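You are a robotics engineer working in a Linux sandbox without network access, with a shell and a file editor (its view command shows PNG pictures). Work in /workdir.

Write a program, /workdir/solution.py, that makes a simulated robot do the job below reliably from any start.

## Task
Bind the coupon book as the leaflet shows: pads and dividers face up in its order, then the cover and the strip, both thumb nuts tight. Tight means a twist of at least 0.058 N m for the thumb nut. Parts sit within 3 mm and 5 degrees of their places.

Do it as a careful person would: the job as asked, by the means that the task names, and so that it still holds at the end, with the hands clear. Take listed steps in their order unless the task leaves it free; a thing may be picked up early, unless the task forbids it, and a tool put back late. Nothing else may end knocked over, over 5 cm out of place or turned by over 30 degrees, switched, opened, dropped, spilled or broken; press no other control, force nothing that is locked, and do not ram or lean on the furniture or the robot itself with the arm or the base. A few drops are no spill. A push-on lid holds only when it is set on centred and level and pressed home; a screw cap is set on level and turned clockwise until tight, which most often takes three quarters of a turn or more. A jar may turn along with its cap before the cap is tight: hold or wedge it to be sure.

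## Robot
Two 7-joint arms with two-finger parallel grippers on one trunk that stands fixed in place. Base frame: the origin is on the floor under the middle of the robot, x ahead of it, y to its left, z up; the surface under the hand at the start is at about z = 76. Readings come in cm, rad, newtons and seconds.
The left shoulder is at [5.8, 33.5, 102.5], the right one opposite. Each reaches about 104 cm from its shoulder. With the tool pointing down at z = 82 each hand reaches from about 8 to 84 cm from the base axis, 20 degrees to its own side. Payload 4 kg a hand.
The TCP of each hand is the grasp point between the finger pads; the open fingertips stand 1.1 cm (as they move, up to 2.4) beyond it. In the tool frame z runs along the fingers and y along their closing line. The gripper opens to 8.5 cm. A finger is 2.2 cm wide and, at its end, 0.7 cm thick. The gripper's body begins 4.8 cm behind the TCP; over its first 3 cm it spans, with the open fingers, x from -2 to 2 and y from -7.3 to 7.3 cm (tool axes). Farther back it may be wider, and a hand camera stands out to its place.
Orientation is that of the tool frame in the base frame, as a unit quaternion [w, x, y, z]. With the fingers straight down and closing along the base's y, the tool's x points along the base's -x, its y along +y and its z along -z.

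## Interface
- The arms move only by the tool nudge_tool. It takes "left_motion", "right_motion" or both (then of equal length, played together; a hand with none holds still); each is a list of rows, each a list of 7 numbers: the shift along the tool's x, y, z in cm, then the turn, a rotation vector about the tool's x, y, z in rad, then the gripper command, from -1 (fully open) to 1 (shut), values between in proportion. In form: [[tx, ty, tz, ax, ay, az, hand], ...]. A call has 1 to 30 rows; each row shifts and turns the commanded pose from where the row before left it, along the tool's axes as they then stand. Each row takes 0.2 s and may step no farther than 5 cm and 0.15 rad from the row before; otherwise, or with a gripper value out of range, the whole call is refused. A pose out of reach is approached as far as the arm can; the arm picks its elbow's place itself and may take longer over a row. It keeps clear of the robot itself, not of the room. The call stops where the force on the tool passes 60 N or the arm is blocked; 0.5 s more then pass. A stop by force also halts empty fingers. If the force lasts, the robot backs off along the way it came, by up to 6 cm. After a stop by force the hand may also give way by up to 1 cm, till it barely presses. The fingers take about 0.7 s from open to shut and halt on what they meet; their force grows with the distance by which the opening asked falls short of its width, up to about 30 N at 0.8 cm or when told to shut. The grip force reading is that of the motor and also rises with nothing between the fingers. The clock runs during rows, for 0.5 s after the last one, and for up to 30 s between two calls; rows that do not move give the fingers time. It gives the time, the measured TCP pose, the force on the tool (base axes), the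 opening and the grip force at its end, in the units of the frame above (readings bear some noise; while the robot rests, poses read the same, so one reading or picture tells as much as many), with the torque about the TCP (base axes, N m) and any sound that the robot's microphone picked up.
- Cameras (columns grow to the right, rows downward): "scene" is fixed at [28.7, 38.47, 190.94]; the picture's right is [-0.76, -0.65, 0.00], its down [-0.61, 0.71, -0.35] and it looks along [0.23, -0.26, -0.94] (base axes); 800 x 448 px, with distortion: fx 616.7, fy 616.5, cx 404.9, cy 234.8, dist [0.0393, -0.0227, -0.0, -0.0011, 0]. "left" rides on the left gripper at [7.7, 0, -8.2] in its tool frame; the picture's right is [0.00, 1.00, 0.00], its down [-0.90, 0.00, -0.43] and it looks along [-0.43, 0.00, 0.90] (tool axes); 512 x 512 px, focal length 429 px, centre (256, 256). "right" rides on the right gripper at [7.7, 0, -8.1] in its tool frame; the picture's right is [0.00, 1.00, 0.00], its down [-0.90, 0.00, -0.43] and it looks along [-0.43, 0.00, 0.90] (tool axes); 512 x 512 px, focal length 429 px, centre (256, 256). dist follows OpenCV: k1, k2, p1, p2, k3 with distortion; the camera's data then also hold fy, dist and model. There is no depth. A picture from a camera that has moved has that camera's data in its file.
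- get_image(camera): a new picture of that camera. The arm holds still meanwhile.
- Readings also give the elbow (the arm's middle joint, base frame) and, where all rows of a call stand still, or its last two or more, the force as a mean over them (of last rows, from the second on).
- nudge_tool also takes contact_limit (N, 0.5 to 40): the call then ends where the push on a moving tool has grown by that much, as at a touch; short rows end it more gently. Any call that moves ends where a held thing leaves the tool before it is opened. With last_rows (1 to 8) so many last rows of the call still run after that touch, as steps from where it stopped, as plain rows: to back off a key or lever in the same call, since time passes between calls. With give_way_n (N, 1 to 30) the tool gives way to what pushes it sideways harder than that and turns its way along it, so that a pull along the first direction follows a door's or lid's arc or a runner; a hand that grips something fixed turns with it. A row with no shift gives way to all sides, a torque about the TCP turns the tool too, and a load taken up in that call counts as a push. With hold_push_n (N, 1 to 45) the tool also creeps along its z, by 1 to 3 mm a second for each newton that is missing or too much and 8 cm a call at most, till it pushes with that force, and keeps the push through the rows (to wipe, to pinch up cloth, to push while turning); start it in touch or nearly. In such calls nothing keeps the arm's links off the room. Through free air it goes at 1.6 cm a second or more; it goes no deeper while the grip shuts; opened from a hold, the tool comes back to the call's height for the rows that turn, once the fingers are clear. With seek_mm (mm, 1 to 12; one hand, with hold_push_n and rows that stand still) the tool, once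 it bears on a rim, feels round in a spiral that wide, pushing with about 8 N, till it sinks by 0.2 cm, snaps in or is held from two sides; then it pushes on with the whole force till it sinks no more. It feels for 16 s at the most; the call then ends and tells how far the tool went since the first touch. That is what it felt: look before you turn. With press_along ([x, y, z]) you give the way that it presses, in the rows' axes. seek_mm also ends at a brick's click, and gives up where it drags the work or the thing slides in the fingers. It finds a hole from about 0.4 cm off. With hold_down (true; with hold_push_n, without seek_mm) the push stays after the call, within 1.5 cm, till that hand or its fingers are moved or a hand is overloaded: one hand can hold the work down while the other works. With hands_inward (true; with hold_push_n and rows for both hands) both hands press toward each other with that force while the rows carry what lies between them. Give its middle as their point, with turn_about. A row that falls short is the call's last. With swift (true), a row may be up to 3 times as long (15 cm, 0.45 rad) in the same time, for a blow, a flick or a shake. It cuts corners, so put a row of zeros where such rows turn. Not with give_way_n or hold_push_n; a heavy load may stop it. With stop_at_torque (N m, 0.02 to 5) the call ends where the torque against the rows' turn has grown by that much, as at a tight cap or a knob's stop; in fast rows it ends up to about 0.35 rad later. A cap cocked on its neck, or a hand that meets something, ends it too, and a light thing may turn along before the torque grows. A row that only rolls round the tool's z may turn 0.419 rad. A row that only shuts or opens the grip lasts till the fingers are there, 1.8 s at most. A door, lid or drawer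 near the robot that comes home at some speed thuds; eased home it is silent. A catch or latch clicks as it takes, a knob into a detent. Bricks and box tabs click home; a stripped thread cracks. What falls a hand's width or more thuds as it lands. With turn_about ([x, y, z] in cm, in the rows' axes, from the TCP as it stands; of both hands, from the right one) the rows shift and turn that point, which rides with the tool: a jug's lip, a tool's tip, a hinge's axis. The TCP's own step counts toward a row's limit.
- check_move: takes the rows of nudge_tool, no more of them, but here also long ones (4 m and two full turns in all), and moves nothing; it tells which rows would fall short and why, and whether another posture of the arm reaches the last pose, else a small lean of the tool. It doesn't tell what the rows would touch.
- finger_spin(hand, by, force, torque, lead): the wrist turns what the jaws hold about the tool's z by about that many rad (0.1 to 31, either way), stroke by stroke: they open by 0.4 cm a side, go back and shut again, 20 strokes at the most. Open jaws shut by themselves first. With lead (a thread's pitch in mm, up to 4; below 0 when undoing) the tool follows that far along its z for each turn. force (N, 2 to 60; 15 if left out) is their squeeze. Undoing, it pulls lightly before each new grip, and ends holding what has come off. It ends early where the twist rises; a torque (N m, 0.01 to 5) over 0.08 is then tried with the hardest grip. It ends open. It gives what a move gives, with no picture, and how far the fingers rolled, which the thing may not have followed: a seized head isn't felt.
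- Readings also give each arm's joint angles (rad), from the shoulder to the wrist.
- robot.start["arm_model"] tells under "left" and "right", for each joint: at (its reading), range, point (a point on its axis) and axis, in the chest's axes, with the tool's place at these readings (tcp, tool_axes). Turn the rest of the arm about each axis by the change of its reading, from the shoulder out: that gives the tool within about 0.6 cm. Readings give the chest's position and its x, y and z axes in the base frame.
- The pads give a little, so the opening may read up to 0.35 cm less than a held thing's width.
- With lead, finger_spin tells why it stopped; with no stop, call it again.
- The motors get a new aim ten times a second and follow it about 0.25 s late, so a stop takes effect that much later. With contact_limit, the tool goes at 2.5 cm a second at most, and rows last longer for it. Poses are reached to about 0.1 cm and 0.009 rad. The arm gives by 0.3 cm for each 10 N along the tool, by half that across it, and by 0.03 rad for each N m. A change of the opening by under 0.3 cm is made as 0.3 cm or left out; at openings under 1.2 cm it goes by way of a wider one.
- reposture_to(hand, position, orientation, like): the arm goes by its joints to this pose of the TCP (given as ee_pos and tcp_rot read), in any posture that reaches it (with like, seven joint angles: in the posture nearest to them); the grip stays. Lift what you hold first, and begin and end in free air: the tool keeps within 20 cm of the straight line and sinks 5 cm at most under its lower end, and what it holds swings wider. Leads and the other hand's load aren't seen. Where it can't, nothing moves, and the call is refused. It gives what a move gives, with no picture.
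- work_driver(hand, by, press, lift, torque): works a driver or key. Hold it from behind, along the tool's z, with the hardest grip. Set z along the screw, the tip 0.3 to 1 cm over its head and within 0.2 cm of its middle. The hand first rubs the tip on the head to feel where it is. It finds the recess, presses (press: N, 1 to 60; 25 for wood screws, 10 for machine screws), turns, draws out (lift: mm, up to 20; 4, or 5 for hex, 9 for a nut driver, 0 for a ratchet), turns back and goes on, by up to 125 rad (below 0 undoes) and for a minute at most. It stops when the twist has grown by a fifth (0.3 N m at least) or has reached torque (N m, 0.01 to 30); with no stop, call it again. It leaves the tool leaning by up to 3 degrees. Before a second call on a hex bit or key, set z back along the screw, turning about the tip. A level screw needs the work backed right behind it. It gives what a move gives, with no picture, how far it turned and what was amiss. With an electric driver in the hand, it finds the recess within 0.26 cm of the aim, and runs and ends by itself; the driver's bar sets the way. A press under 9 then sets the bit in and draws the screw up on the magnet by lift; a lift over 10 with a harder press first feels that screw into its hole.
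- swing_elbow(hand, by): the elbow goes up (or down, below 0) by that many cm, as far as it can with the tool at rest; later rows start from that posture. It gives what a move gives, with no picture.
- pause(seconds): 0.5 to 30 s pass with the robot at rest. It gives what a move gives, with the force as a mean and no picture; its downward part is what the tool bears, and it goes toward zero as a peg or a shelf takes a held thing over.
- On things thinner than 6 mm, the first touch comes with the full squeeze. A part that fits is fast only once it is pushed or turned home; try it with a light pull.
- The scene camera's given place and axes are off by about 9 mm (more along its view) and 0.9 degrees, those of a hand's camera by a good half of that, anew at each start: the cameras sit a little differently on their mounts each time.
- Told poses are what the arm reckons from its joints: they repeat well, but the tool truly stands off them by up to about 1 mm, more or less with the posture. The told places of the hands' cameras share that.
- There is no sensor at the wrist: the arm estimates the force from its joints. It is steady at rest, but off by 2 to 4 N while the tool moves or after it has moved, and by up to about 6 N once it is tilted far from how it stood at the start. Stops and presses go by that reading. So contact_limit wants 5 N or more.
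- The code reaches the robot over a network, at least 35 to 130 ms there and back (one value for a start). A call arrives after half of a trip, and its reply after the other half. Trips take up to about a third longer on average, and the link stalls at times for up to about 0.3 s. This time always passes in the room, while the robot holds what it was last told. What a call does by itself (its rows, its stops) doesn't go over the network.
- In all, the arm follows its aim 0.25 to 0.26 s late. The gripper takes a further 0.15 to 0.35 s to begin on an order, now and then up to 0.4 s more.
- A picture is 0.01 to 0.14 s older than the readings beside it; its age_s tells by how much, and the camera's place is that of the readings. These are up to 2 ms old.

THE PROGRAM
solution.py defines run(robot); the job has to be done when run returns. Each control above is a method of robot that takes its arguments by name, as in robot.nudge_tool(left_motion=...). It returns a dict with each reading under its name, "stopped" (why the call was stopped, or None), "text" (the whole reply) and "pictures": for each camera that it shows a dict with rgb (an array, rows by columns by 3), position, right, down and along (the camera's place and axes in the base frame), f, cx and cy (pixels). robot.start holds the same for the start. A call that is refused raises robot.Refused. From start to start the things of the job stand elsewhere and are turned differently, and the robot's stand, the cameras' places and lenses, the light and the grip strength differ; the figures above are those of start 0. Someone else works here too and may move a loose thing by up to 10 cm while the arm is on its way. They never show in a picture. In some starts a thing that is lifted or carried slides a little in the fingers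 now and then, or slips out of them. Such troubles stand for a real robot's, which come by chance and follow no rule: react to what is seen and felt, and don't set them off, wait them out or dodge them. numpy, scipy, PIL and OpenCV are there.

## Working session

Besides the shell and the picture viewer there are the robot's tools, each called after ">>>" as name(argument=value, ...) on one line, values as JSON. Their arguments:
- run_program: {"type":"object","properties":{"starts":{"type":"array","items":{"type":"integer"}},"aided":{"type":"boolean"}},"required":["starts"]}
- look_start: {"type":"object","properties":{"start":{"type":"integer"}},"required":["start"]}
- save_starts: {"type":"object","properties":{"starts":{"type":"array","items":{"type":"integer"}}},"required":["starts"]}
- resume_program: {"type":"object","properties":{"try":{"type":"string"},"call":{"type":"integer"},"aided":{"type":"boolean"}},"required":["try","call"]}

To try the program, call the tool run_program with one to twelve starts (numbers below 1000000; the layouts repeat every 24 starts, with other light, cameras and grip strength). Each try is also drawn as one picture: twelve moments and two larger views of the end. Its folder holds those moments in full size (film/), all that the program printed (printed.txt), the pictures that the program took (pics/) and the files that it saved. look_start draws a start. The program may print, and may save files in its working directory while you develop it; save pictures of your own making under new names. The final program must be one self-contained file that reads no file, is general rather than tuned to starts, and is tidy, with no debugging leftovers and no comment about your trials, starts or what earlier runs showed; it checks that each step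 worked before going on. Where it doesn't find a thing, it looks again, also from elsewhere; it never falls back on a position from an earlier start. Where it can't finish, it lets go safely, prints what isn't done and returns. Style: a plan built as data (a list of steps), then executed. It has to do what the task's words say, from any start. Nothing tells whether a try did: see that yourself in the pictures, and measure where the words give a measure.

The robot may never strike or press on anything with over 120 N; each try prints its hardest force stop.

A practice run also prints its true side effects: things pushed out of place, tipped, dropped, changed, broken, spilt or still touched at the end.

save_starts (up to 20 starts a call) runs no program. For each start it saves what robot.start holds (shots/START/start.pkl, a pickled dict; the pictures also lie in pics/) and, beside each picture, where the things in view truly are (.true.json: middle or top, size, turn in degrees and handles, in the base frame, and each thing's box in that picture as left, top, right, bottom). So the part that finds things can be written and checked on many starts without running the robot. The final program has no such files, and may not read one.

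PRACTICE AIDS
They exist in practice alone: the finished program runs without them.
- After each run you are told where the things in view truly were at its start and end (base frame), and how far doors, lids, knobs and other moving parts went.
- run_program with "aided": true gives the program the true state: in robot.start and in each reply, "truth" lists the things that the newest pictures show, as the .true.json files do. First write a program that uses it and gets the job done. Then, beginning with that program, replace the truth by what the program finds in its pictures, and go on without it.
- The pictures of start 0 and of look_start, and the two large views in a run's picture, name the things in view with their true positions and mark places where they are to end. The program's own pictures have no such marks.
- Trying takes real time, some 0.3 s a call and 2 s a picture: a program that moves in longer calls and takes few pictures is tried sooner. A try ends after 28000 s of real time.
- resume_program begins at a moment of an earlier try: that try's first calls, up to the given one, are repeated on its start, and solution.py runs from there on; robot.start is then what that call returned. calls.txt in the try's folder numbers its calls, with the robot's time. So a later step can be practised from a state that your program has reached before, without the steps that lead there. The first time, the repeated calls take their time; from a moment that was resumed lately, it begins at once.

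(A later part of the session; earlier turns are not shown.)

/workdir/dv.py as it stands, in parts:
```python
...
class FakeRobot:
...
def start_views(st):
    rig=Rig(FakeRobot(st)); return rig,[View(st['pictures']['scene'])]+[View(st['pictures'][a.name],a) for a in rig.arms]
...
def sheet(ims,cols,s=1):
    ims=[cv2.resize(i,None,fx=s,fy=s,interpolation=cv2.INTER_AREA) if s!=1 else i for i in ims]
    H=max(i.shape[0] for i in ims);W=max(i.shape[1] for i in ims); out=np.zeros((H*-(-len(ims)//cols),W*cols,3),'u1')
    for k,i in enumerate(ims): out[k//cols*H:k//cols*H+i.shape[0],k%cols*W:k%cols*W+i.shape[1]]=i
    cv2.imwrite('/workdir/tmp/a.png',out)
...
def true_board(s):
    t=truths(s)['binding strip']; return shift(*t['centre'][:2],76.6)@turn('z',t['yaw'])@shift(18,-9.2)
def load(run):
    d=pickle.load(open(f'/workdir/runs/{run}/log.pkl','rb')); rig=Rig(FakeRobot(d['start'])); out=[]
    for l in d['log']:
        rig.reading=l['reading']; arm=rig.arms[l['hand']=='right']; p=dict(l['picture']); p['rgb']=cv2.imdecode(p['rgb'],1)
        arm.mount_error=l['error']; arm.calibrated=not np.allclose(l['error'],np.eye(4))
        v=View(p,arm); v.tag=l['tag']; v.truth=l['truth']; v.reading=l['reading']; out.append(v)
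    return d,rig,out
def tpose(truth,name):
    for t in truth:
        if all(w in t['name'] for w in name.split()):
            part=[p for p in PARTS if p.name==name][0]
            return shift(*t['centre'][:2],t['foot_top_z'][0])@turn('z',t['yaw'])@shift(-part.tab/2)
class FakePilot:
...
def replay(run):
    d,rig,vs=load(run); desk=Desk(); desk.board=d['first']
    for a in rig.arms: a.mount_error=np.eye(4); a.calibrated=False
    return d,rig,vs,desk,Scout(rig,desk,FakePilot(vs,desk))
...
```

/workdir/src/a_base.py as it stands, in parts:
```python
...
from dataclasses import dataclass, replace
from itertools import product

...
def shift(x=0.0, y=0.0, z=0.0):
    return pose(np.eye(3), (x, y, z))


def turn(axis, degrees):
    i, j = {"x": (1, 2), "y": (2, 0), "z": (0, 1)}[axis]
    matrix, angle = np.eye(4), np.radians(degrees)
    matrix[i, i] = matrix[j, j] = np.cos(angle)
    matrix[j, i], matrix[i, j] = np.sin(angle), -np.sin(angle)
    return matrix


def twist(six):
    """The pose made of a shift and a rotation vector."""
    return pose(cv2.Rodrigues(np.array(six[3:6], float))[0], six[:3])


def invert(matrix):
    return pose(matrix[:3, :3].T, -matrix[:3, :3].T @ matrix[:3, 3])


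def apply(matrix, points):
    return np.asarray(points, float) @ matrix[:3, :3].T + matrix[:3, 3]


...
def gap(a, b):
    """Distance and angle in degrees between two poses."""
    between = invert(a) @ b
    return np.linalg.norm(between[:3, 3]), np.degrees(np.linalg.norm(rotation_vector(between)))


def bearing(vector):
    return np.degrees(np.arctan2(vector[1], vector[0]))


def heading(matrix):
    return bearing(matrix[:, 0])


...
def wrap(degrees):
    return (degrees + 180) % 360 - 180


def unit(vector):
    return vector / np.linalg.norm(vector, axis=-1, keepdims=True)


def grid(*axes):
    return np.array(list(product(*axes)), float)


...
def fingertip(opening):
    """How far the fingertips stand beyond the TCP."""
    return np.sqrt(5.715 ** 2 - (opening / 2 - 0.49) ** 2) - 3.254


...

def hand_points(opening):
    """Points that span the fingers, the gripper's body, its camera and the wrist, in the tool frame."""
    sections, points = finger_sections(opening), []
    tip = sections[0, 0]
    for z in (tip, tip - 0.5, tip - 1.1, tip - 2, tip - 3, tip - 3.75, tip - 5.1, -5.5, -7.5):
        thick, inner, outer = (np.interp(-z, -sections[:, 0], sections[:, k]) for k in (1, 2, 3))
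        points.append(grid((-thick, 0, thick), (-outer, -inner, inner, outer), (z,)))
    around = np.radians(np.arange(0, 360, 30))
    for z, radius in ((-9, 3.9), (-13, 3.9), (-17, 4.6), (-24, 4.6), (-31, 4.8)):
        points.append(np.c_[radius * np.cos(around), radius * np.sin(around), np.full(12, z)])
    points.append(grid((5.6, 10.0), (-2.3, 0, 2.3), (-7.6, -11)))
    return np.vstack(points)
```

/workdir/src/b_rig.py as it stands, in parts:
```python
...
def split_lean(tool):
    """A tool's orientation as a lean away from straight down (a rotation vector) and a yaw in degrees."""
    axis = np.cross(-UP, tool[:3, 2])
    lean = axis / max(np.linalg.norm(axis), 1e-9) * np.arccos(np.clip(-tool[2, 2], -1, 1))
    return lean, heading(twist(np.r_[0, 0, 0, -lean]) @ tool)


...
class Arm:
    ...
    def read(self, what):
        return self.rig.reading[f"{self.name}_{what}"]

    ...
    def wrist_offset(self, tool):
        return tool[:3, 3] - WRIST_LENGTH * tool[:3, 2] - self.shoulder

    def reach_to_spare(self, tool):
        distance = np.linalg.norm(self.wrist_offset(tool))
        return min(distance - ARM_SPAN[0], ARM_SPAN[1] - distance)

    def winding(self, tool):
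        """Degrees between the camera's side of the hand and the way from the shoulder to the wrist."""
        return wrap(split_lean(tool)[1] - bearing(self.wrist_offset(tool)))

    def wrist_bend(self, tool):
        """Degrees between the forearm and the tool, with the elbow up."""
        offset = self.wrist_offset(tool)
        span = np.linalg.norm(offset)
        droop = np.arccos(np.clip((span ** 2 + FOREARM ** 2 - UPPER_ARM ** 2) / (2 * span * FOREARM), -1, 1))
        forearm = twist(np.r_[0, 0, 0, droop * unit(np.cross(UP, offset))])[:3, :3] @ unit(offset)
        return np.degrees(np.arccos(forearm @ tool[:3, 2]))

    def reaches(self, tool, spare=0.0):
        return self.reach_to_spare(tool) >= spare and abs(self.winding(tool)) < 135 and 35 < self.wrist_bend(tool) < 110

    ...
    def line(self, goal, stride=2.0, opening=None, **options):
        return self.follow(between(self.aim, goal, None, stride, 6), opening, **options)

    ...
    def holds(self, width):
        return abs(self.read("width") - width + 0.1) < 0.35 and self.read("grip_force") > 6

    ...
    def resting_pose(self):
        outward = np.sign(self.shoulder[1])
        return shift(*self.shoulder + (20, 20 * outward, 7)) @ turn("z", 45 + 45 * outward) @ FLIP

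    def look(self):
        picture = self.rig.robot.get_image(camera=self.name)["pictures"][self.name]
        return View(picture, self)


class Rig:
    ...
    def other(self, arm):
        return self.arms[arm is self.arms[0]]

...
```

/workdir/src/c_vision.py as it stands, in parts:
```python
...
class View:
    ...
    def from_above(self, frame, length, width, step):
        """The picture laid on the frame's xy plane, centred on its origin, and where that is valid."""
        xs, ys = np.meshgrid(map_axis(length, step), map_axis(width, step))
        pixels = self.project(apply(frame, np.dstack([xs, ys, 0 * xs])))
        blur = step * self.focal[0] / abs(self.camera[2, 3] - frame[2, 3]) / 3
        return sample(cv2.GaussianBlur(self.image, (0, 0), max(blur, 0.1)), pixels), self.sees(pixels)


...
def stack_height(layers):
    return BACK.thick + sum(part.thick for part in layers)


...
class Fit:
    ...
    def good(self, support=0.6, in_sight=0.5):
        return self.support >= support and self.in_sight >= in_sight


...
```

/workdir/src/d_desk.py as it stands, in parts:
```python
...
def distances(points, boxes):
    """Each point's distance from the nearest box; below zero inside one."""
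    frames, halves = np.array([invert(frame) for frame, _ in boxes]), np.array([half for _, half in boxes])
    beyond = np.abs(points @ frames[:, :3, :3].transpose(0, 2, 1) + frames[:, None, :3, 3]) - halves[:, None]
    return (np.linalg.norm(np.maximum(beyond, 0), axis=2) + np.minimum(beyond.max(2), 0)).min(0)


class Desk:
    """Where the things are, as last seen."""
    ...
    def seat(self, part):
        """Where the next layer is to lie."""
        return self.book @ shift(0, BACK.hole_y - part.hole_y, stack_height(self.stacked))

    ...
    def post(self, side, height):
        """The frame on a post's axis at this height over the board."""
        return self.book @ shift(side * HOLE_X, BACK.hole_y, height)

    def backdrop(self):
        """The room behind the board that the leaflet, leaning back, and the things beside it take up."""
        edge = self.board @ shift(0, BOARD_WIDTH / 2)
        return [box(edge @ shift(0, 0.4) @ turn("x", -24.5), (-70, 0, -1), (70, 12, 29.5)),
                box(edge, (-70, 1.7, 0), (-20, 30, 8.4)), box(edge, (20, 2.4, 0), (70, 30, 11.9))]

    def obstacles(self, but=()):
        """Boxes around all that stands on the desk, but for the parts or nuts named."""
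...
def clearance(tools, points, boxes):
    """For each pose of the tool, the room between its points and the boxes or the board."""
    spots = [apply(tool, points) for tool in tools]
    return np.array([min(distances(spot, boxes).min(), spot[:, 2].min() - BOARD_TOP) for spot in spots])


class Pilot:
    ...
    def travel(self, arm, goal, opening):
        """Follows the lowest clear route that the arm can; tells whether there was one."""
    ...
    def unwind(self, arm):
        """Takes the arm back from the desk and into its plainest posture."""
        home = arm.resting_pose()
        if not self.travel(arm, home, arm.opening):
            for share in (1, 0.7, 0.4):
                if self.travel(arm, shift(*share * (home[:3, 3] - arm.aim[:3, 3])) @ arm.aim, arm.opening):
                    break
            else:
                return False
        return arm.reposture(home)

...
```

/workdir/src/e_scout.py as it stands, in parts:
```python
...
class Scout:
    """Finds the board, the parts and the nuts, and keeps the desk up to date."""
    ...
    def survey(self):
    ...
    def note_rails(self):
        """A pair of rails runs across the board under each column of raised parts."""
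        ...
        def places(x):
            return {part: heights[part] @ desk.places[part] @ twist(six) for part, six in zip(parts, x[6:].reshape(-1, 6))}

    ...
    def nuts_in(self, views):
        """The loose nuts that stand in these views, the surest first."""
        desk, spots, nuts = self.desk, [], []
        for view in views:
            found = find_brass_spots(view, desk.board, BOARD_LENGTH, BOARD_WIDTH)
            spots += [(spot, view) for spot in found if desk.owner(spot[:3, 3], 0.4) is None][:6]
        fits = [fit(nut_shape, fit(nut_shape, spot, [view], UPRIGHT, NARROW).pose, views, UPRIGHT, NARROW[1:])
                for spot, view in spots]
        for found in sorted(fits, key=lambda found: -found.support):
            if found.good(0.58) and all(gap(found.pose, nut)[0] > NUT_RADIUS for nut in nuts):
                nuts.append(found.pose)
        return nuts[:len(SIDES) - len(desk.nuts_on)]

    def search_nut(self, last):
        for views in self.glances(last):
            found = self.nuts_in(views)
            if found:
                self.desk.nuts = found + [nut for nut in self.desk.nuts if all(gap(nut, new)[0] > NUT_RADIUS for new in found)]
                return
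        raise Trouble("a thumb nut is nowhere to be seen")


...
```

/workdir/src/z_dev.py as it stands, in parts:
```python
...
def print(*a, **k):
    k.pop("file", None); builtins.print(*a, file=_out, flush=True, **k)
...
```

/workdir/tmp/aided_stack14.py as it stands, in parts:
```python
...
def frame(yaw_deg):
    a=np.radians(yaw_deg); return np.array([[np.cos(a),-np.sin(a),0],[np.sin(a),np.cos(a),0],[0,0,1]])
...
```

View /workdir/tmp/a.png

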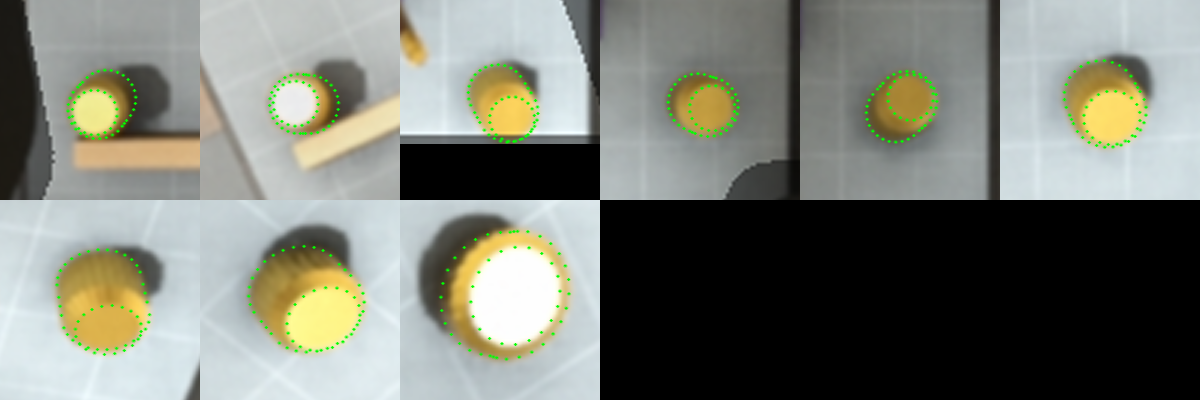

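```bash
cd /workdir; python - <<'E'
f='src/e_scout.py'; s=open(f).read()
i=s.index('        fits = [fit(nut_shape, fit(nut_shape'); j=s.index('    def search_nut')
s=s[:i]+'''        wanted = len(SIDES) - len(desk.nuts_on)
        for aside in ((0, 0), (0.6, 0), (-0.6, 0), (0, 0.6), (0, -0.6)):
            fits = [fit(nut_shape, spot @ shift(*aside), [view], UPRIGHT, NARROW) for spot, view in spots]
            fits = [fit(nut_shape, found.pose, views, UPRIGHT, NARROW[1:]) for found in fits if found.good(0.5)]
            for found in sorted(fits, key=lambda found: -found.support):
                if found.good(0.65) and all(gap(found.pose, nut)[0] > NUT_RADIUS for nut in nuts):
                    nuts.append(found.pose)
            if len(nuts) >= wanted:
                break
        return nuts[:wanted]

'''+s[j:]
open(f,'w').write(s)
E
cat > src/f_plan.py <<'E'


# ---------------------------------------------------------------- choosing grasps
# A hold is the tool's pose in the frame of the thing that it holds.

APPROACH = 8.0
CARD_PLAY, NUT_PLAY, SQUEEZE = 1.0, 1.5, 0.9
NUT_ENTRY = POST_HEIGHT - 0.4
NUT_GRIP_HEIGHT = 0.3


@dataclass
class Grasp:
    arm: Arm
    hold: np.ndarray
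    width: float
    play: float
    source: np.ndarray
    spin: float = 0.0

    @property
    def opening(self):
        return self.width + self.play


def fingertips(width, outer=True):
    """The corners of both fingertips round a thing of this width, in the tool frame."""
    return grid((-1.1, 1.1), np.array([-1, 1]) * (width / 2 + 0.7 * outer), (fingertip(width),))


def overhang(hold, width):
    """How far the fingertips reach below the underside of what they hold."""
    return max(-apply(hold, np.vstack([fingertips(width), fingertips(width, False)]))[:, 2].min(), 0)


def aimed(orientation, width, placed, tips_at, through):
    """The hold with the higher fingertip at tips_at, or as low as the board allows, whose axis meets a point.

    Also returns the height of that fingertip in the thing's frame.
    """
    higher = apply(orientation, fingertips(width, False))[:, 2].reshape(2, 2).min(0).max()
    for _ in range(2):
        z = tips_at - higher
        axis = orientation[:3, 2]
        hold = shift(*(np.array(through) + axis * (z - through[2]) / axis[2])) @ orientation
        lowest = apply(placed @ hold, np.vstack([fingertips(width), fingertips(width, False)]))[:, 2].min()
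        tips_at += max(BOARD_TOP + 0.1 - lowest, 0) / placed[2, 2]
    return hold, z + higher


def card_options(placed):
    """Ways to take a flat part across its width, with what speaks against each."""
    lean = np.degrees(np.arctan2(placed[2, 0], placed[2, 2]))
    for side, offset, tilt, roll, skew, deep in product(
            (180, 0), (0, 0.7, -0.7, 2.5, -2.5, 4.5, -4.5), (0, 12, -12, 24, -24, 35, -35, 45, -45),
            (0, 4, -4, 7, -7, 10, -10), (0, 10, -10), (True, False)):
        toward_camera = offset * np.cos(np.radians(side)) > 1
        cost = (0.05 * abs(tilt) + 0.15 * abs(roll) + 0.3 * abs(offset) + 0.4 * abs(skew) + 1.5 * toward_camera
                + 0.3 * (side == 0) + 2 * (not deep))
        yield cost, (side, offset, tilt, roll, skew, deep)


def nut_options():
    for yaw, tilt, offset in product(range(0, 360, 10), (0, 15, -15, 30, -30), (0, 0.5, -0.5)):
        yield 0.08 * abs(tilt) + 4 * abs(offset), (yaw, tilt, offset)


def hover_place(book, hold, height):
    """Where a thing waits in front of the posts so that the camera sees both it and them."""
    return book @ shift(-2.5 * np.sign(hold[0, 0]), -4.0, height)


HOVER = POST_HEIGHT + 1.6


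class Planner:
    """Chooses how the hands take, put and hold things."""

    def __init__(self, rig, desk):
        self.rig, self.desk = rig, desk

    def best(self, options, rate, count):
        """The cheapest few plans; rate adds what only a closer look tells, or returns None."""
        plans = []
        for cost, option in sorted(options, key=lambda pair: pair[0]):
            if len(plans) >= count and cost >= plans[count - 1][0]:
                break
            plans = sorted(plans + [(cost + extra, plan) for extra, plan in rate(*option)], key=lambda pair: pair[0])
        return [plan for _, plan in plans[:count]]

    def strain(self, arm, tools):
        """What speaks against the arm at these poses; infinite if it can't get there."""
        if not all(arm.reaches(tool, 0.3) for tool in tools):
            return np.inf
        return (0.5 * max(3 - min(arm.reach_to_spare(tool) for tool in tools), 0)
                + 0.02 * max(max(abs(arm.winding(tool)) for tool in tools) - 90, 0)
                + 0.7 * (gap(arm.tool, arm.resting_pose())[0] < 3))

    def crowding(self, tool, width, play, boxes):
        """What speaks against the hand's coming in to this pose; infinite if it would touch something."""
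        way_in = [tool @ shift(z=-back) for back in (0, 0.5, 1, 2, 3.5, 5.5, APPROACH)]
        spots = [apply(tool, hand_points(width))] + [apply(step, hand_points(width + play)) for step in way_in]
        room = distances(np.vstack(spots), boxes).min()
        posts = apply(invert(tool), [self.desk.post(side, POST_HEIGHT)[:3, 3] for side in SIDES])
        under_palm = (posts[:, 2] < -4.2) & (np.abs(posts[:, 0]) < 2.7) & (np.abs(posts[:, 1]) < 7.5)
        if room < 0.04 or under_palm.any() or np.vstack(spots)[:, 2].min() < BOARD_TOP + 0.04:
            return np.inf
        return 5 * max(0.6 - room, 0)

    def card_grasps(self, part):
        desk, placed = self.desk, self.desk.places[part]
        boxes = desk.obstacles(but=[part])

        def rate(side, offset, tilt, roll, skew, deep):
            orientation = turn("x", roll) @ turn("z", side) @ FLIP @ turn("y", tilt)
            tips_at = -0.3 - abs(tilt) / 150 + abs(roll) / 40 if deep else 0.06
            hold, tips_at = aimed(orientation, part.width, placed, tips_at, (offset, 0, part.thick / 2))
            source = placed @ shift(offset) @ turn("z", skew) @ shift(-offset)
            pick = source @ hold
            put = desk.seat(part) @ shift(z=overhang(hold, part.width) + 0.1) @ hold
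            tools = [pick, pick @ shift(z=-APPROACH), put, desk.book @ shift(0, BACK.hole_y - part.hole_y, HOVER) @ hold,
                     hover_place(desk.book, hold, HOVER) @ hold]
            strains = {arm: self.strain(arm, tools) for arm in self.rig.arms if arm.calibrated}
            if tips_at > part.thick - 0.03 or min(strains.values()) == np.inf:
                return []
            cost = 20 * max(tips_at - part.thick + min(part.thick + 0.1, 0.45), 0)
            cost += self.crowding(pick, part.width, CARD_PLAY, boxes)
            cost += self.crowding(put, part.width, CARD_PLAY, boxes) if cost < np.inf else 0
            return [(cost + strain, Grasp(arm, hold, part.width, CARD_PLAY, source))
                    for arm, strain in strains.items() if cost + strain < np.inf]

        return self.best(card_options(placed), rate, 3)

    def nut_grasps(self, nut, side):
        desk, width = self.desk, 2 * NUT_RADIUS
        boxes = desk.obstacles(but=[nut])

        def rate(yaw, tilt, offset):
            source = nut @ turn("z", yaw)
            hold, _ = aimed(FLIP @ turn("y", tilt), width, source, NUT_GRIP_HEIGHT - abs(tilt) / 200, (offset, 0, 0.6))
            pick, plans = source @ hold, []
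            for arm in self.rig.arms:
                cost = self.strain(arm, [pick, pick @ shift(z=-APPROACH)]) if arm.calibrated else np.inf
                cost += self.crowding(pick, width, NUT_PLAY, boxes) if cost < np.inf else 0
                for spin in range(0, 360, 30) if cost < np.inf else ():
                    put = desk.post(side, NUT_ENTRY) @ turn("z", spin) @ hold
                    tools = [put, shift(z=3) @ put, desk.post(side, HOVER) @ shift(0, -2.5) @ turn("z", spin) @ hold]
                    inward = 0.5 * (1 + side * np.cos(np.radians(spin)))
                    swing = abs(arm.winding(put) - arm.winding(pick)) / 100
                    total = cost + self.strain(arm, tools) + inward + swing
                    if total < np.inf and clearance(tools, hand_points(width + NUT_PLAY), desk.backdrop()).min() > 1.5:
                        plans.append((total, Grasp(arm, hold, width, NUT_PLAY, source, spin)))
            return sorted(plans, key=lambda pair: pair[0])[:1]

        return self.best(nut_options(), rate, 3)

    def wrench_pose(self, arm, side, winding):
        """The upright tool round the nut on a post, its fingertips just over the strip."""
        height = stack_height(self.desk.stacked) + 0.25 + fingertip(2 * NUT_RADIUS)
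        position = self.desk.post(side, height)[:3, 3]
        return shift(*position) @ turn("z", bearing(position - arm.shoulder) + winding) @ FLIP

    def pressing_poses(self, side):
        """For a nut: the arm that turns it, and poses in which the other one holds the book down, the roomiest first."""
        desk, top = self.desk, stack_height(self.desk.stacked[:-1])
        boxes, points = desk.obstacles(), hand_points(0)

        def rate(turner, y, azimuth, tilt, camera):
            holder, wrench = self.rig.other(turner), self.wrench_pose(turner, side, 0)
            orientation = turn("z", azimuth) @ turn("y", tilt) @ turn("z", camera) @ FLIP
            heel = apply(orientation, (0, 0, fingertip(0)) + np.array([0, 0.7, 0]) * -np.sign(orientation[2, 1]))
            tool = desk.book @ shift(*np.array([-side * 5.0, y, top + 0.4]) - heel) @ orientation
            if not (turner.calibrated and turner.reaches(wrench, 0.1) and holder.reaches(tool, 1) and holder.reaches(shift(z=5) @ tool, 1)):
                return []
            if clearance([tool], points, boxes)[0] < 0.3:
                return []
            local = apply(tool, points) - wrench[:3, 3]
            swept = np.interp(local[:, 2], (0, 2.7, 4.8, 7, 11.5, 13), (2.4, 4.7, 7.3, 10.5, 10.5, 4.8))
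            hands_apart = (np.linalg.norm(local[:, :2], axis=1) - swept).min()
            arms_apart = np.linalg.norm(holder.skeleton(tool)[:, None] - turner.skeleton(wrench), axis=2).min() - 11
            cost = (20 / max(hands_apart, 0.1) + 20 / max(arms_apart, 0.1) + 0.5 * max(2 - turner.reach_to_spare(wrench), 0)
                    + 0.05 * max(50 - holder.wrist_bend(tool), 0) + 0.02 * max(abs(holder.winding(tool)) - 90, 0))
            return [(cost, (turner, tool))]

        options = product(self.rig.arms, (-1.6,), range(0, 360, 15), (45, 55, 63), (90, -90))
        return self.best([(0, option) for option in options], rate, 4)
E
python - <<'E'
def sub(f,a,b):
    s=open(f).read(); assert s.count(a)==1,(f,a); open(f,'w').write(s.replace(a,b))
B='/workdir/src/b_rig.py'
sub(B,'''    def wrist_bend(self, tool):
        """Degrees between the forearm and the tool, with the elbow up."""
        offset = self.wrist_offset(tool)
        span = np.linalg.norm(offset)
        droop = np.arccos(np.clip((span ** 2 + FOREARM ** 2 - UPPER_ARM ** 2) / (2 * span * FOREARM), -1, 1))
        forearm = twist(np.r_[0, 0, 0, droop * unit(np.cross(UP, offset))])[:3, :3] @ unit(offset)
        return np.degrees(np.arccos(forearm @ tool[:3, 2]))
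''','''    def forearm(self, tool):
        """The forearm's direction, with the elbow up."""
        offset = self.wrist_offset(tool)
        span = np.linalg.norm(offset)
        droop = np.arccos(np.clip((span ** 2 + FOREARM ** 2 - UPPER_ARM ** 2) / (2 * span * FOREARM), -1, 1))
        return twist(np.r_[0, 0, 0, droop * unit(np.cross(UP, offset))])[:3, :3] @ unit(offset)

    def wrist_bend(self, tool):
        return np.degrees(np.arccos(np.clip(self.forearm(tool) @ tool[:3, 2], -1, 1)))

    def skeleton(self, tool):
        """Points along the arm from the shoulder to the gripper's flange."""
        wrist = self.shoulder + self.wrist_offset(tool)
        joints = [self.shoulder, wrist - FOREARM * self.forearm(tool), wrist, apply(tool, (0, 0, -15))]
        return np.vstack([np.linspace(a, b, 9) for a, b in zip(joints, joints[1:])])
''')
sub('/workdir/src/f_plan.py','''    lean = np.degrees(np.arctan2(placed[2, 0], placed[2, 2]))
''','')
sub('/workdir/src/f_plan.py','def card_options(placed):','def card_options():')
sub('/workdir/src/f_plan.py','card_options(placed), rate','card_options(), rate')
sub('/workdir/src/f_plan.py','''

HOVER = POST_HEIGHT + 1.6


class''','''

class''')
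sub('/workdir/src/f_plan.py','''NUT_ENTRY = POST_HEIGHT - 0.4
''','''HOVER, NUT_ENTRY = POST_HEIGHT + 1.6, POST_HEIGHT - 0.4
''')
E
cat > tmp/t_plan.py <<'E'
exec(open('/workdir/dv.py').read())
UV={'green pad':(-16.5,0),'pink pad':(-16.5,-8.7),'red divider':(-16.5,-17.4),'binding strip':(0,0),'teal divider':(0,-8.7),'orange pad':(0,-17.4),'white divider':(36,0),'blue pad':(36,-8.7),'front cover':(36,-17.4),'brown divider':(52.5,0),'yellow pad':(52.5,-8.7),'back cover':(18,-4.2)}
def true_desk(s):
    st=pickle.load(open(f'/workdir/shots/{s}/start.pkl','rb')); rig=Rig(FakeRobot(st)); desk=Desk(); desk.board=B=true_board(s)
    for a in rig.arms: a.calibrated=True
    for p in PARTS: desk.places[p]=B@shift(UV[p.name][0]-18,UV[p.name][1]+9.2,0 if p is BACK else .8)
    Scout(rig,desk,None).note_rails()
    ns={tuple(t['centre'][:2]) for f in glob.glob(f'/workdir/shots/{s}/pics/*.true.json') for t in json.load(open(f))['things'] if 'nut' in t['name']}
    desk.nuts=[shift(*n,76.6) for n in ns]; return rig,desk
def show(g,P):
    h=invert(P)@g.source@g.hold; ax=h[:3,2]; return f"{g.arm.name[0]} x{h[0,3]+ax[0]*2:.1f} s{split_lean(h)[1]:.0f} t{np.degrees(np.arcsin(ax[0])):.0f} r{np.degrees(np.arcsin(ax[1])):.0f} o{overhang(g.hold,g.width):.2f}"
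if __name__=='__main__':
  for s in map(int,sys.argv[1:]):
    rig,desk=true_desk(s); pl=Planner(rig,desk); t0=time.time(); o=[]
    for p in LAYERS:
        g=pl.card_grasps(p); o.append(p.name[:3]+' '+(show(g[0],desk.places[p]) if g else 'NONE')); desk.stacked.append(p); del desk.places[p]
    print(s,'%.0fs'%(time.time()-t0),' | '.join(o)); t0=time.time(); o=[]
    for side,n in zip(SIDES,desk.nuts):
        g=pl.nut_grasps(n,side); o.append('nut '+(show(g[0],n)+f' spin{g[0].spin}' if g else 'NONE'))
        desk.nuts_on[side]=4.7
    for side in SIDES:
        for t,tool in pl.pressing_poses(side)[:2]:
            L=invert(desk.book)@tool; h=rig.other(t)
            o.append(f"{side} turner {t.name} az{bearing(-L[:3,2]):.0f} tilt{np.degrees(np.arccos(-L[2,2])):.0f} cam{bearing(L[:3,0]):.0f} bend{h.wrist_bend(tool):.0f} wind{h.winding(tool):.0f} arms{np.linalg.norm(h.skeleton(tool)[:,None]-t.skeleton(pl.wrench_pose(t,side,0)),axis=2).min():.0f}")
    print('     %.0fs'%(time.time()-t0),' | '.join(o))
E
python tmp/t_plan.py 1 2 4 5 6 13 15 18
```

```text
1 33s blu l x0.0 s180 t0 r0 o0.30 | tea l x-0.0 s180 t-0 r4 o0.63 | gre l x0.2 s173 t-43 r12 o0.70 | bro l x-0.0 s180 t-0 r7 o0.70 | yel l x0.0 s180 t0 r0 o0.30 | red l x-0.0 s180 t-12 r0 o0.38 | ora l x0.0 s180 t0 r0 o0.30 | whi l x0.1 s180 t12 r4 o0.70 | pin l x-0.1 s-179 t-24 r4 o0.70 | fro l x0.0 s180 t0 r0 o0.30 | bin l x0.1 s-179 t-24 r4 o0.51
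     1s nut l x0.0 s-100 t0 r0 o0.00 spin30 | nut r x0.0 s120 t0 r0 o0.00 spin240
2 42s blu l x0.0 s180 t0 r0 o0.30 | tea l x0.0 s180 t0 r0 o0.30 | gre l x0.0 s172 t-33 r11 o0.70 | bro l x-0.0 s180 t-0 r7 o0.70 | yel l x0.0 s180 t0 r0 o0.30 | red l x-0.0 s180 t-12 r0 o0.38 | ora l x0.0 s180 t0 r0 o0.30 | whi l x0.1 s180 t12 r4 o0.70 | pin l x-0.1 s180 t-24 r0 o0.46 | fro l x0.0 s180 t0 r0 o0.30 | bin l x0.1 s180 t-24 r0 o0.46
     3s nut l x-0.1 s-50 t10 r-11 o0.00 spin90 | nut r x0.0 s60 t0 r0 o0.00 spin180
4 25s blu r x0.0 s180 t0 r0 o0.30 | tea l x-0.0 s180 t-0 r4 o0.63 | gre l x0.2 s173 t-43 r12 o0.70 | bro r x0.0 s179 t12 r7 o0.70 | yel l x-0.0 s180 t-0 r4 o0.63 | red l x-0.0 s180 t-12 r0 o0.38 | ora l x-0.0 s180 t-0 r4 o0.63 | whi r x-0.7 s180 t0 r0 o0.30 | pin l x-0.1 s-179 t-24 r6 o0.70 | fro r x0.0 s180 t0 r-4 o0.64 | bin l x0.2 s-178 t-24 r9 o0.59
     2s nut r x0.0 s130 t0 r0 o0.00 spin270 | nut r x0.0 s60 t0 r0 o0.00 spin180
5 37s blu l x0.0 s180 t0 r0 o0.30 | tea l x-0.0 s180 t-12 r0 o0.38 | gre l x0.0 s172 t-33 r11 o0.70 | bro l x-0.0 s180 t-0 r7 o0.70 | yel l x0.0 s180 t0 r0 o0.30 | red l x-0.0 s180 t-24 r0 o0.46 | ora l x0.0 s180 t0 r0 o0.30 | whi l x0.1 s180 t12 r4 o0.70 | pin l x-0.1 s180 t-35 r0 o0.53 | fro l x0.0 s180 t0 r0 o0.30 | bin l x0.1 s180 t-24 r0 o0.46
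     2s nut l x0.3 s-40 t11 r-10 o0.00 spin90 | nut l x0.0 s-10 t0 r0 o0.00 spin120
6 57s blu l x0.0 s180 t0 r-7 o0.70 | tea l x0.0 s180 t0 r-4 o0.63 | gre l x0.1 s-171 t22 r10 o0.70 | bro l x-0.6 s-9 t-34 r9 o0.70 | yel l x0.0 s0 t0 r-4 o0.63 | red l x0.0 s180 t0 r-4 o0.63 | ora l x0.1 s180 t12 r-0 o0.38 | whi l x0.0 s180 t24 r-0 o0.46 | pin l x0.0 s180 t0 r-4 o0.63 | fro l x-0.1 s0 t-24 r0 o0.46 | bin l x0.0 s180 t-12 r0 o0.38
     2s nut l x0.0 s-90 t0 r15 o0.00 spin30 | nut l x0.0 s130 t0 r0 o0.00 spin180
13 57s blu l x0.0 s180 t0 r-7 o0.70 | tea l x0.0 s180 t0 r-4 o0.63 | gre l x-0.0 s-172 t33 r11 o0.70 | bro l x0.0 s1 t-24 r6 o0.70 | yel l x0.0 s0 t0 r-4 o0.63 | red l x0.0 s180 t0 r-4 o0.63 | ora l x0.1 s180 t12 r-0 o0.38 | whi l x0.0 s180 t24 r-0 o0.46 | pin l x0.0 s180 t0 r-4 o0.63 | fro l x-0.1 s-0 t-12 r-4 o0.70 | bin l x0.7 s180 t0 r0 o0.30
     0s nut l x0.0 s-80 t0 r0 o0.00 spin30
15 32s blu l x0.0 s180 t0 r0 o0.30 | tea l x-0.0 s180 t-12 r0 o0.38 | gre l x0.2 s173 t-43 r12 o0.70 | bro l x-0.0 s180 t-0 r7 o0.70 | yel l x0.0 s180 t0 r0 o0.30 | red l x-0.0 s180 t-24 r0 o0.46 | ora l x0.0 s180 t0 r0 o0.30 | whi l x0.1 s180 t12 r4 o0.70 | pin l x-0.1 s-179 t-35 r3 o0.70 | fro l x0.0 s180 t0 r0 o0.30 | bin l x0.3 s-179 t-35 r3 o0.59
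     2s nut l x-0.0 s-70 t5 r-14 o0.00 spin60 | nut l x0.0 s40 t0 r0 o0.00 spin180
18 52s blu l x0.0 s180 t0 r-4 o0.63 | tea l x0.0 s180 t0 r0 o0.30 | gre l x0.2 s173 t-43 r12 o0.70 | bro l x0.0 s1 t-24 r6 o0.70 | yel l x0.0 s0 t0 r0 o0.30 | red l x0.0 s180 t0 r0 o0.30 | ora l x0.1 s180 t12 r-0 o0.38 | whi l x-0.7 s180 t0 r0 o0.30 | pin l x0.0 s180 t0 r0 o0.30 | fro l x-0.1 s0 t-12 r0 o0.38 | bin l x0.0 s180 t0 r4 o0.35
     1s nut l x0.1 s-20 t-14 r5 o0.00 spin30 | nut l x0.0 s60 t-7 r-13 o0.00 spin150
```

```bash
cd /workdir; python - <<'E'
def sub(f,a,b):
    s=open(f).read(); assert s.count(a)==1,(f,a); open(f,'w').write(s.replace(a,b))
A,B,D,F='src/a_base.py','src/b_rig.py','src/d_desk.py','src/f_plan.py'
sub(A,'from itertools import product','from functools import lru_cache\nfrom itertools import islice, product')
sub(A,'def hand_points(','@lru_cache\ndef hand_points(')
sub(B,'''abs(self.winding(tool)) < 135 and 35 < self.wrist_bend(tool) < 110''','''abs(self.winding(tool)) < 135 and bend < self.wrist_bend(tool) < 110''')
sub(B,'def reaches(self, tool, spare=0.0):','def reaches(self, tool, spare=0.0, bend=35):')
s=open(F).read()
i=s.index('    def best(self'); j=s.index('    def crowding')
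s=s[:i]+'''    def strain(self, arm, tools):
        """What speaks against the arm at these poses; infinite if it can't get there."""
        spare = min(arm.reach_to_spare(tool) for tool in tools)
        if not arm.calibrated or spare < 0.3 or not all(arm.reaches(tool, bend=12) for tool in tools):
            return np.inf
        return (0.3 * max(2.5 - spare, 0) + 0.02 * max(max(abs(arm.winding(tool)) for tool in tools) - 90, 0)
                + 0.05 * max(25 - min(arm.wrist_bend(tool) for tool in tools), 0) + 0.7 * arm.is_resting())

'''+s[j:]
s=s.replace('''class Planner:
''','''def cheapest_first(options, rate):
    """Yields plans by cost; each option has a cost of its own, and rate lists its plans with what they add."""
    plans = []
    for cost, option in sorted(options, key=lambda pair: pair[0]):
        while plans and plans[0][0] <= cost:
            yield plans.pop(0)[1]
        plans = sorted(plans + [(cost + extra, plan) for extra, plan in rate(*option)], key=lambda pair: pair[0])
    yield from (plan for _, plan in plans)


class Planner:
''')
s=s.replace('self.best(card_options(), rate, 3)','cheapest_first(card_options(), rate)').replace('self.best(nut_options(), rate, 3)','cheapest_first(nut_options(), rate)').replace('self.best([(0, option) for option in options], rate, 4)','cheapest_first([(0, option) for option in options], rate)')
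s=s.replace('for arm in self.rig.arms if arm.calibrated}','for arm in self.rig.arms}').replace('pick @ shift(z=-APPROACH)]) if arm.calibrated else np.inf','pick @ shift(z=-APPROACH)])')
s=s.replace('0.15 * abs(roll)','0.3 * abs(roll)').replace('boxes)[0] < 0.3:','boxes)[0] < 0.05:').replace('turner.reaches(wrench, 0.1)','turner.reaches(wrench, 0.1, 12)')
open(F,'w').write(s)
sub(B,'''    def look(self):''','''    def is_resting(self):
        return np.linalg.norm(self.read("ee_pos") - self.resting_pose()[:3, 3]) < 3

    def look(self):''')
sub(D,'''        home = arm.resting_pose()
        if gap(arm.tool, home)[0] > 3 and not (self.travel(arm, home, arm.opening) or self.unwind(arm)):''','''        if not (arm.is_resting() or self.travel(arm, arm.resting_pose(), arm.opening) or self.unwind(arm)):''')
sub(D,'''    frames, halves = np.array([invert(frame) for frame, _ in boxes]), np.array([half for _, half in boxes])
    beyond = np.abs(points @ frames[:, :3, :3].transpose(0, 2, 1) + frames[:, None, :3, 3]) - halves[:, None]
    return (np.linalg.norm(np.maximum(beyond, 0), axis=2) + np.minimum(beyond.max(2), 0)).min(0)
''','''    frames, halves = (np.array(column) for column in zip(*boxes))
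    beyond = np.abs(frames[:, :3, :3].transpose(0, 2, 1) @ (points.T - frames[:, :3, 3:])) - halves[..., None]
    return (np.sqrt((np.maximum(beyond, 0) ** 2).sum(1)) + np.minimum(beyond.max(1), 0)).min(0)
''')
sub('tmp/t_plan.py','g=pl.card_grasps(p);','g=list(islice(pl.card_grasps(p),1));')
sub('tmp/t_plan.py','g=pl.nut_grasps(n,side);','g=list(islice(pl.nut_grasps(n,side),1));')
sub('tmp/t_plan.py','pl.pressing_poses(side)[:2]','islice(pl.pressing_poses(side),2)')
E
python tmp/t_plan.py 1 2 4 5 6 13 15 18
```

```text
1 9s blu l x0.0 s180 t0 r0 o0.30 | tea l x0.0 s180 t0 r0 o0.30 | gre l x0.2 s173 t-43 r12 o0.70 | bro r x-0.0 s180 t-0 r7 o0.70 | yel r x0.0 s180 t0 r0 o0.30 | red l x-0.0 s180 t-12 r0 o0.38 | ora l x0.0 s180 t0 r0 o0.30 | whi l x-0.7 s180 t0 r0 o0.30 | pin l x-0.1 s180 t-24 r0 o0.46 | fro l x0.0 s180 t0 r0 o0.30 | bin l x0.1 s180 t-24 r0 o0.46
     0s nut l x0.0 s-100 t0 r0 o0.00 spin30 | nut r x0.0 s120 t0 r0 o0.00 spin240 | -1 turner left az-15 tilt63 cam-105 bend63 wind88 arms26 | -1 turner left az-15 tilt63 cam75 bend63 wind-92 arms26 | 1 turner right az-150 tilt63 cam120 bend89 wind-16 arms26 | 1 turner right az-135 tilt63 cam135 bend72 wind-2 arms26
2 11s blu l x0.0 s180 t0 r0 o0.30 | tea l x0.0 s180 t0 r0 o0.30 | gre l x0.2 s173 t-43 r12 o0.70 | bro l x-0.0 s180 t-0 r7 o0.70 | yel l x0.0 s180 t0 r0 o0.30 | red l x-0.0 s180 t-12 r0 o0.38 | ora l x0.0 s180 t0 r0 o0.30 | whi l x-0.7 s180 t0 r0 o0.30 | pin l x-0.1 s180 t-24 r0 o0.46 | fro l x0.0 s180 t0 r0 o0.30 | bin l x0.1 s180 t-24 r0 o0.46
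     1s nut l x-0.1 s-50 t10 r-11 o0.00 spin90 | nut r x0.0 s60 t0 r0 o0.00 spin180 | -1 turner left az-15 tilt63 cam-105 bend56 wind79 arms26 | -1 turner left az-30 tilt63 cam-120 bend54 wind53 arms26 | 1 turner right az-150 tilt63 cam120 bend94 wind-21 arms26 | 1 turner right az-135 tilt63 cam135 bend77 wind-8 arms26
4 7s blu r x0.0 s180 t0 r0 o0.30 | tea l x-0.0 s180 t-12 r0 o0.38 | gre l x0.2 s173 t-43 r12 o0.70 | bro r x-0.0 s180 t-0 r7 o0.70 | yel r x0.0 s180 t0 r0 o0.30 | red l x-0.0 s180 t-12 r0 o0.38 | ora l x0.0 s180 t0 r0 o0.30 | whi r x-0.7 s180 t0 r0 o0.30 | pin l x-0.1 s180 t-35 r0 o0.53 | fro r x0.0 s180 t0 r0 o0.30 | bin r x0.1 s180 t-24 r0 o0.46
     1s nut r x0.0 s130 t0 r0 o0.00 spin270 | nut r x0.0 s60 t0 r0 o0.00 spin180 | -1 turner right az-45 tilt63 cam45 bend53 wind-30 arms20 | -1 turner right az-60 tilt63 cam30 bend52 wind-51 arms24 | 1 turner right az-150 tilt63 cam120 bend85 wind-10 arms26 | 1 turner right az-135 tilt63 cam135 bend68 wind5 arms26
5 10s blu l x0.0 s180 t0 r0 o0.30 | tea l x-0.0 s180 t-12 r0 o0.38 | gre l x0.2 s173 t-43 r12 o0.70 | bro l x-0.0 s180 t-0 r7 o0.70 | yel l x0.0 s180 t0 r0 o0.30 | red l x-0.0 s180 t-12 r0 o0.38 | ora l x0.0 s180 t0 r0 o0.30 | whi l x-0.7 s180 t0 r0 o0.30 | pin l x-0.1 s180 t-35 r0 o0.53 | fro l x0.0 s180 t0 r0 o0.30 | bin l x0.1 s180 t-24 r0 o0.46
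     1s nut l x0.3 s-40 t11 r-10 o0.00 spin90 | nut l x0.0 s-10 t0 r0 o0.00 spin120 | -1 turner left az-15 tilt63 cam-105 bend49 wind78 arms26 | -1 turner left az-30 tilt63 cam-120 bend48 wind54 arms26 | 1 turner left az-60 tilt63 cam-150 bend63 wind17 arms18 | 1 turner left az-60 tilt55 cam-150 bend61 wind19 arms17
6 20s blu l x0.0 s180 t0 r0 o0.30 | tea l x0.0 s180 t0 r0 o0.30 | gre l x0.2 s173 t-43 r12 o0.70 | bro l x0.0 s0 t0 r7 o0.70 | yel l x0.0 s0 t0 r0 o0.30 | red l x0.0 s180 t0 r0 o0.30 | ora l x0.0 s180 t0 r0 o0.30 | whi l x-0.7 s180 t0 r0 o0.30 | pin l x0.0 s180 t0 r0 o0.30 | fro l x0.0 s180 t0 r0 o0.30 | bin l x0.0 s180 t-12 r0 o0.38
     1s nut l x0.0 s-90 t0 r0 o0.00 spin60 | nut l x0.0 s130 t0 r0 o0.00 spin180 | -1 turner left az0 tilt63 cam90 bend42 wind-48 arms26 | -1 turner left az-45 tilt63 cam-135 bend39 wind63 arms25 | 1 turner left az-60 tilt63 cam-150 bend43 wind40 arms13 | 1 turner left az-60 tilt45 cam-150 bend46 wind44 arms12
13 21s blu l x0.0 s0 t0 r0 o0.30 | tea l x0.0 s180 t0 r0 o0.30 | gre l x-0.0 s-172 t33 r11 o0.70 | bro l x0.0 s0 t0 r7 o0.70 | yel l x0.0 s0 t0 r0 o0.30 | red l x0.0 s180 t0 r0 o0.30 | ora l x0.0 s180 t0 r0 o0.30 | whi l x-0.7 s180 t0 r0 o0.30 | pin l x0.0 s180 t0 r0 o0.30 | fro l x0.0 s0 t0 r0 o0.30 | bin l x0.0 s180 t-12 r0 o0.38
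     0s nut l x0.0 s-80 t0 r0 o0.00 spin30 | -1 turner left az-15 tilt63 cam75 bend44 wind-66 arms26 | -1 turner left az-30 tilt63 cam-120 bend44 wind89 arms26 | 1 turner left az-60 tilt63 cam-150 bend43 wind40 arms15 | 1 turner left az-60 tilt55 cam-150 bend38 wind42 arms14
15 9s blu l x0.0 s180 t0 r0 o0.30 | tea l x-0.0 s180 t-12 r0 o0.38 | gre l x0.2 s173 t-43 r12 o0.70 | bro l x-0.0 s180 t-0 r7 o0.70 | yel l x0.0 s180 t0 r0 o0.30 | red l x-0.0 s180 t-24 r0 o0.46 | ora l x0.0 s180 t0 r0 o0.30 | whi l x-0.7 s180 t0 r0 o0.30 | pin l x-0.1 s180 t-35 r0 o0.53 | fro l x0.0 s180 t0 r0 o0.30 | bin l x0.2 s180 t-35 r0 o0.53
     1s nut l x-0.0 s-70 t5 r-14 o0.00 spin60 | nut l x0.0 s40 t0 r0 o0.00 spin180 | -1 turner left az-15 tilt63 cam-105 bend55 wind86 arms26 | -1 turner left az-15 tilt63 cam75 bend55 wind-94 arms26 | 1 turner right az-135 tilt63 cam135 bend77 wind-5 arms26 | 1 turner right az-120 tilt63 cam150 bend63 wind11 arms25
18 21s blu l x0.0 s180 t0 r0 o0.30 | tea l x0.0 s180 t0 r0 o0.30 | gre l x0.0 s180 t0 r10 o0.70 | bro l x0.0 s0 t0 r7 o0.70 | yel l x0.0 s0 t0 r0 o0.30 | red l x0.0 s180 t0 r0 o0.30 | ora l x0.0 s180 t0 r0 o0.30 | whi l x-0.7 s180 t0 r0 o0.30 | pin l x0.0 s180 t0 r0 o0.30 | fro l x0.0 s0 t0 r0 o0.30 | bin l x0.0 s180 t-12 r0 o0.38
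     1s nut l x0.0 s-60 t0 r0 o0.00 spin30 | nut l x0.0 s80 t0 r0 o0.00 spin150 | -1 turner left az-15 tilt63 cam75 bend41 wind-62 arms26 | -1 turner left az0 tilt63 cam90 bend46 wind-40 arms26 | 1 turner left az-60 tilt63 cam-150 bend40 wind45 arms18 | 1 turner left az-60 tilt63 cam30 bend40 wind-135 arms18
```

```bash
cd /workdir; python - <<'E'
exec(open('/workdir/dv.py').read())
seen={}
for s in (0,6,13,4):
  B=true_board(s)
  for f in glob.glob(f'/workdir/shots/{s}/pics/*.true.json'):
    for t in json.load(open(f))['things']:
        p=apply(invert(B),t['centre'])
        if 10<p[1]<45 and abs(p[0])<60 and p[2]>-1 and t['size'][2]>2: seen.setdefault(t['name'],set()).add((tuple(p.round(0).tolist()),tuple(t['size']),round(wrap(t['yaw']-heading(B))),tuple(t['foot_top_z'])))
for k,v in seen.items(): print(k,v)
d,rig,vs,desk,sc=replay('019_start6'); sc.survey(); B=desk.board
ims=[]
for z in (0,8.4):
    im=vs[0].from_above(B@shift(-30,14,z),40,24,.06)[0].astype('u1')[::-1,:,::-1].copy(); im=np.clip(im*1.6,0,255).astype('u1')
    for x in range(-20,21,5): cv2.line(im,(int(333+x/.06),0),(int(333+x/.06),400),(0,255,0)); cv2.putText(im,str(x-30),(int(335+x/.06),390),0,.4,(0,255,0))
    for y in range(-10,11,2): cv2.line(im,(0,int(200-y/.06)),(15,int(200-y/.06)),(0,255,0)); cv2.putText(im,str(y+14),(18,int(204-y/.06)),0,.4,(0,255,0))
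    ims.append(im)
st=pickle.load(open('/workdir/shots/13/start.pkl','rb')); rig,v0=start_views(st); B=true_board(13)
for z in (0,8.4):
    im=v0[0].from_above(B@shift(-30,20,z),40,24,.06)[0].astype('u1')[::-1,:,::-1].copy(); im=np.clip(im*1.3,0,255).astype('u1')
    for x in range(-20,21,5): cv2.line(im,(int(333+x/.06),0),(int(333+x/.06),400),(0,255,0)); cv2.putText(im,str(x-30),(int(335+x/.06),390),0,.4,(0,255,0))
    for y in range(-10,11,2): cv2.line(im,(0,int(200-y/.06)),(15,int(200-y/.06)),(0,255,0)); cv2.putText(im,str(y+20),(18,int(204-y/.06)),0,.4,(0,255,0))
    ims.append(im)
sheet(ims,2)
E
```

```text
box lid {((37.0, 22.0, 9.0), (13.9, 13.9, 5.2), 0, (83.1, 88.3))}
gift box {((37.0, 22.0, 4.0), (13.1, 13.1, 9.7), 0, (76.0, 85.7))}
long marker cap {((-32.0, 23.0, 1.0), (1.2, 1.2, 2.9), 173, (76.9, 78.1))}
lilac crystal pen {((-34.0, 26.0, 1.0), (0.7, 0.7, 8.1), 175, (76.9, 77.8))}
white pencil {((-33.0, 28.0, 1.0), (0.9, 0.9, 15.9), 173, (76.9, 77.8))}
```

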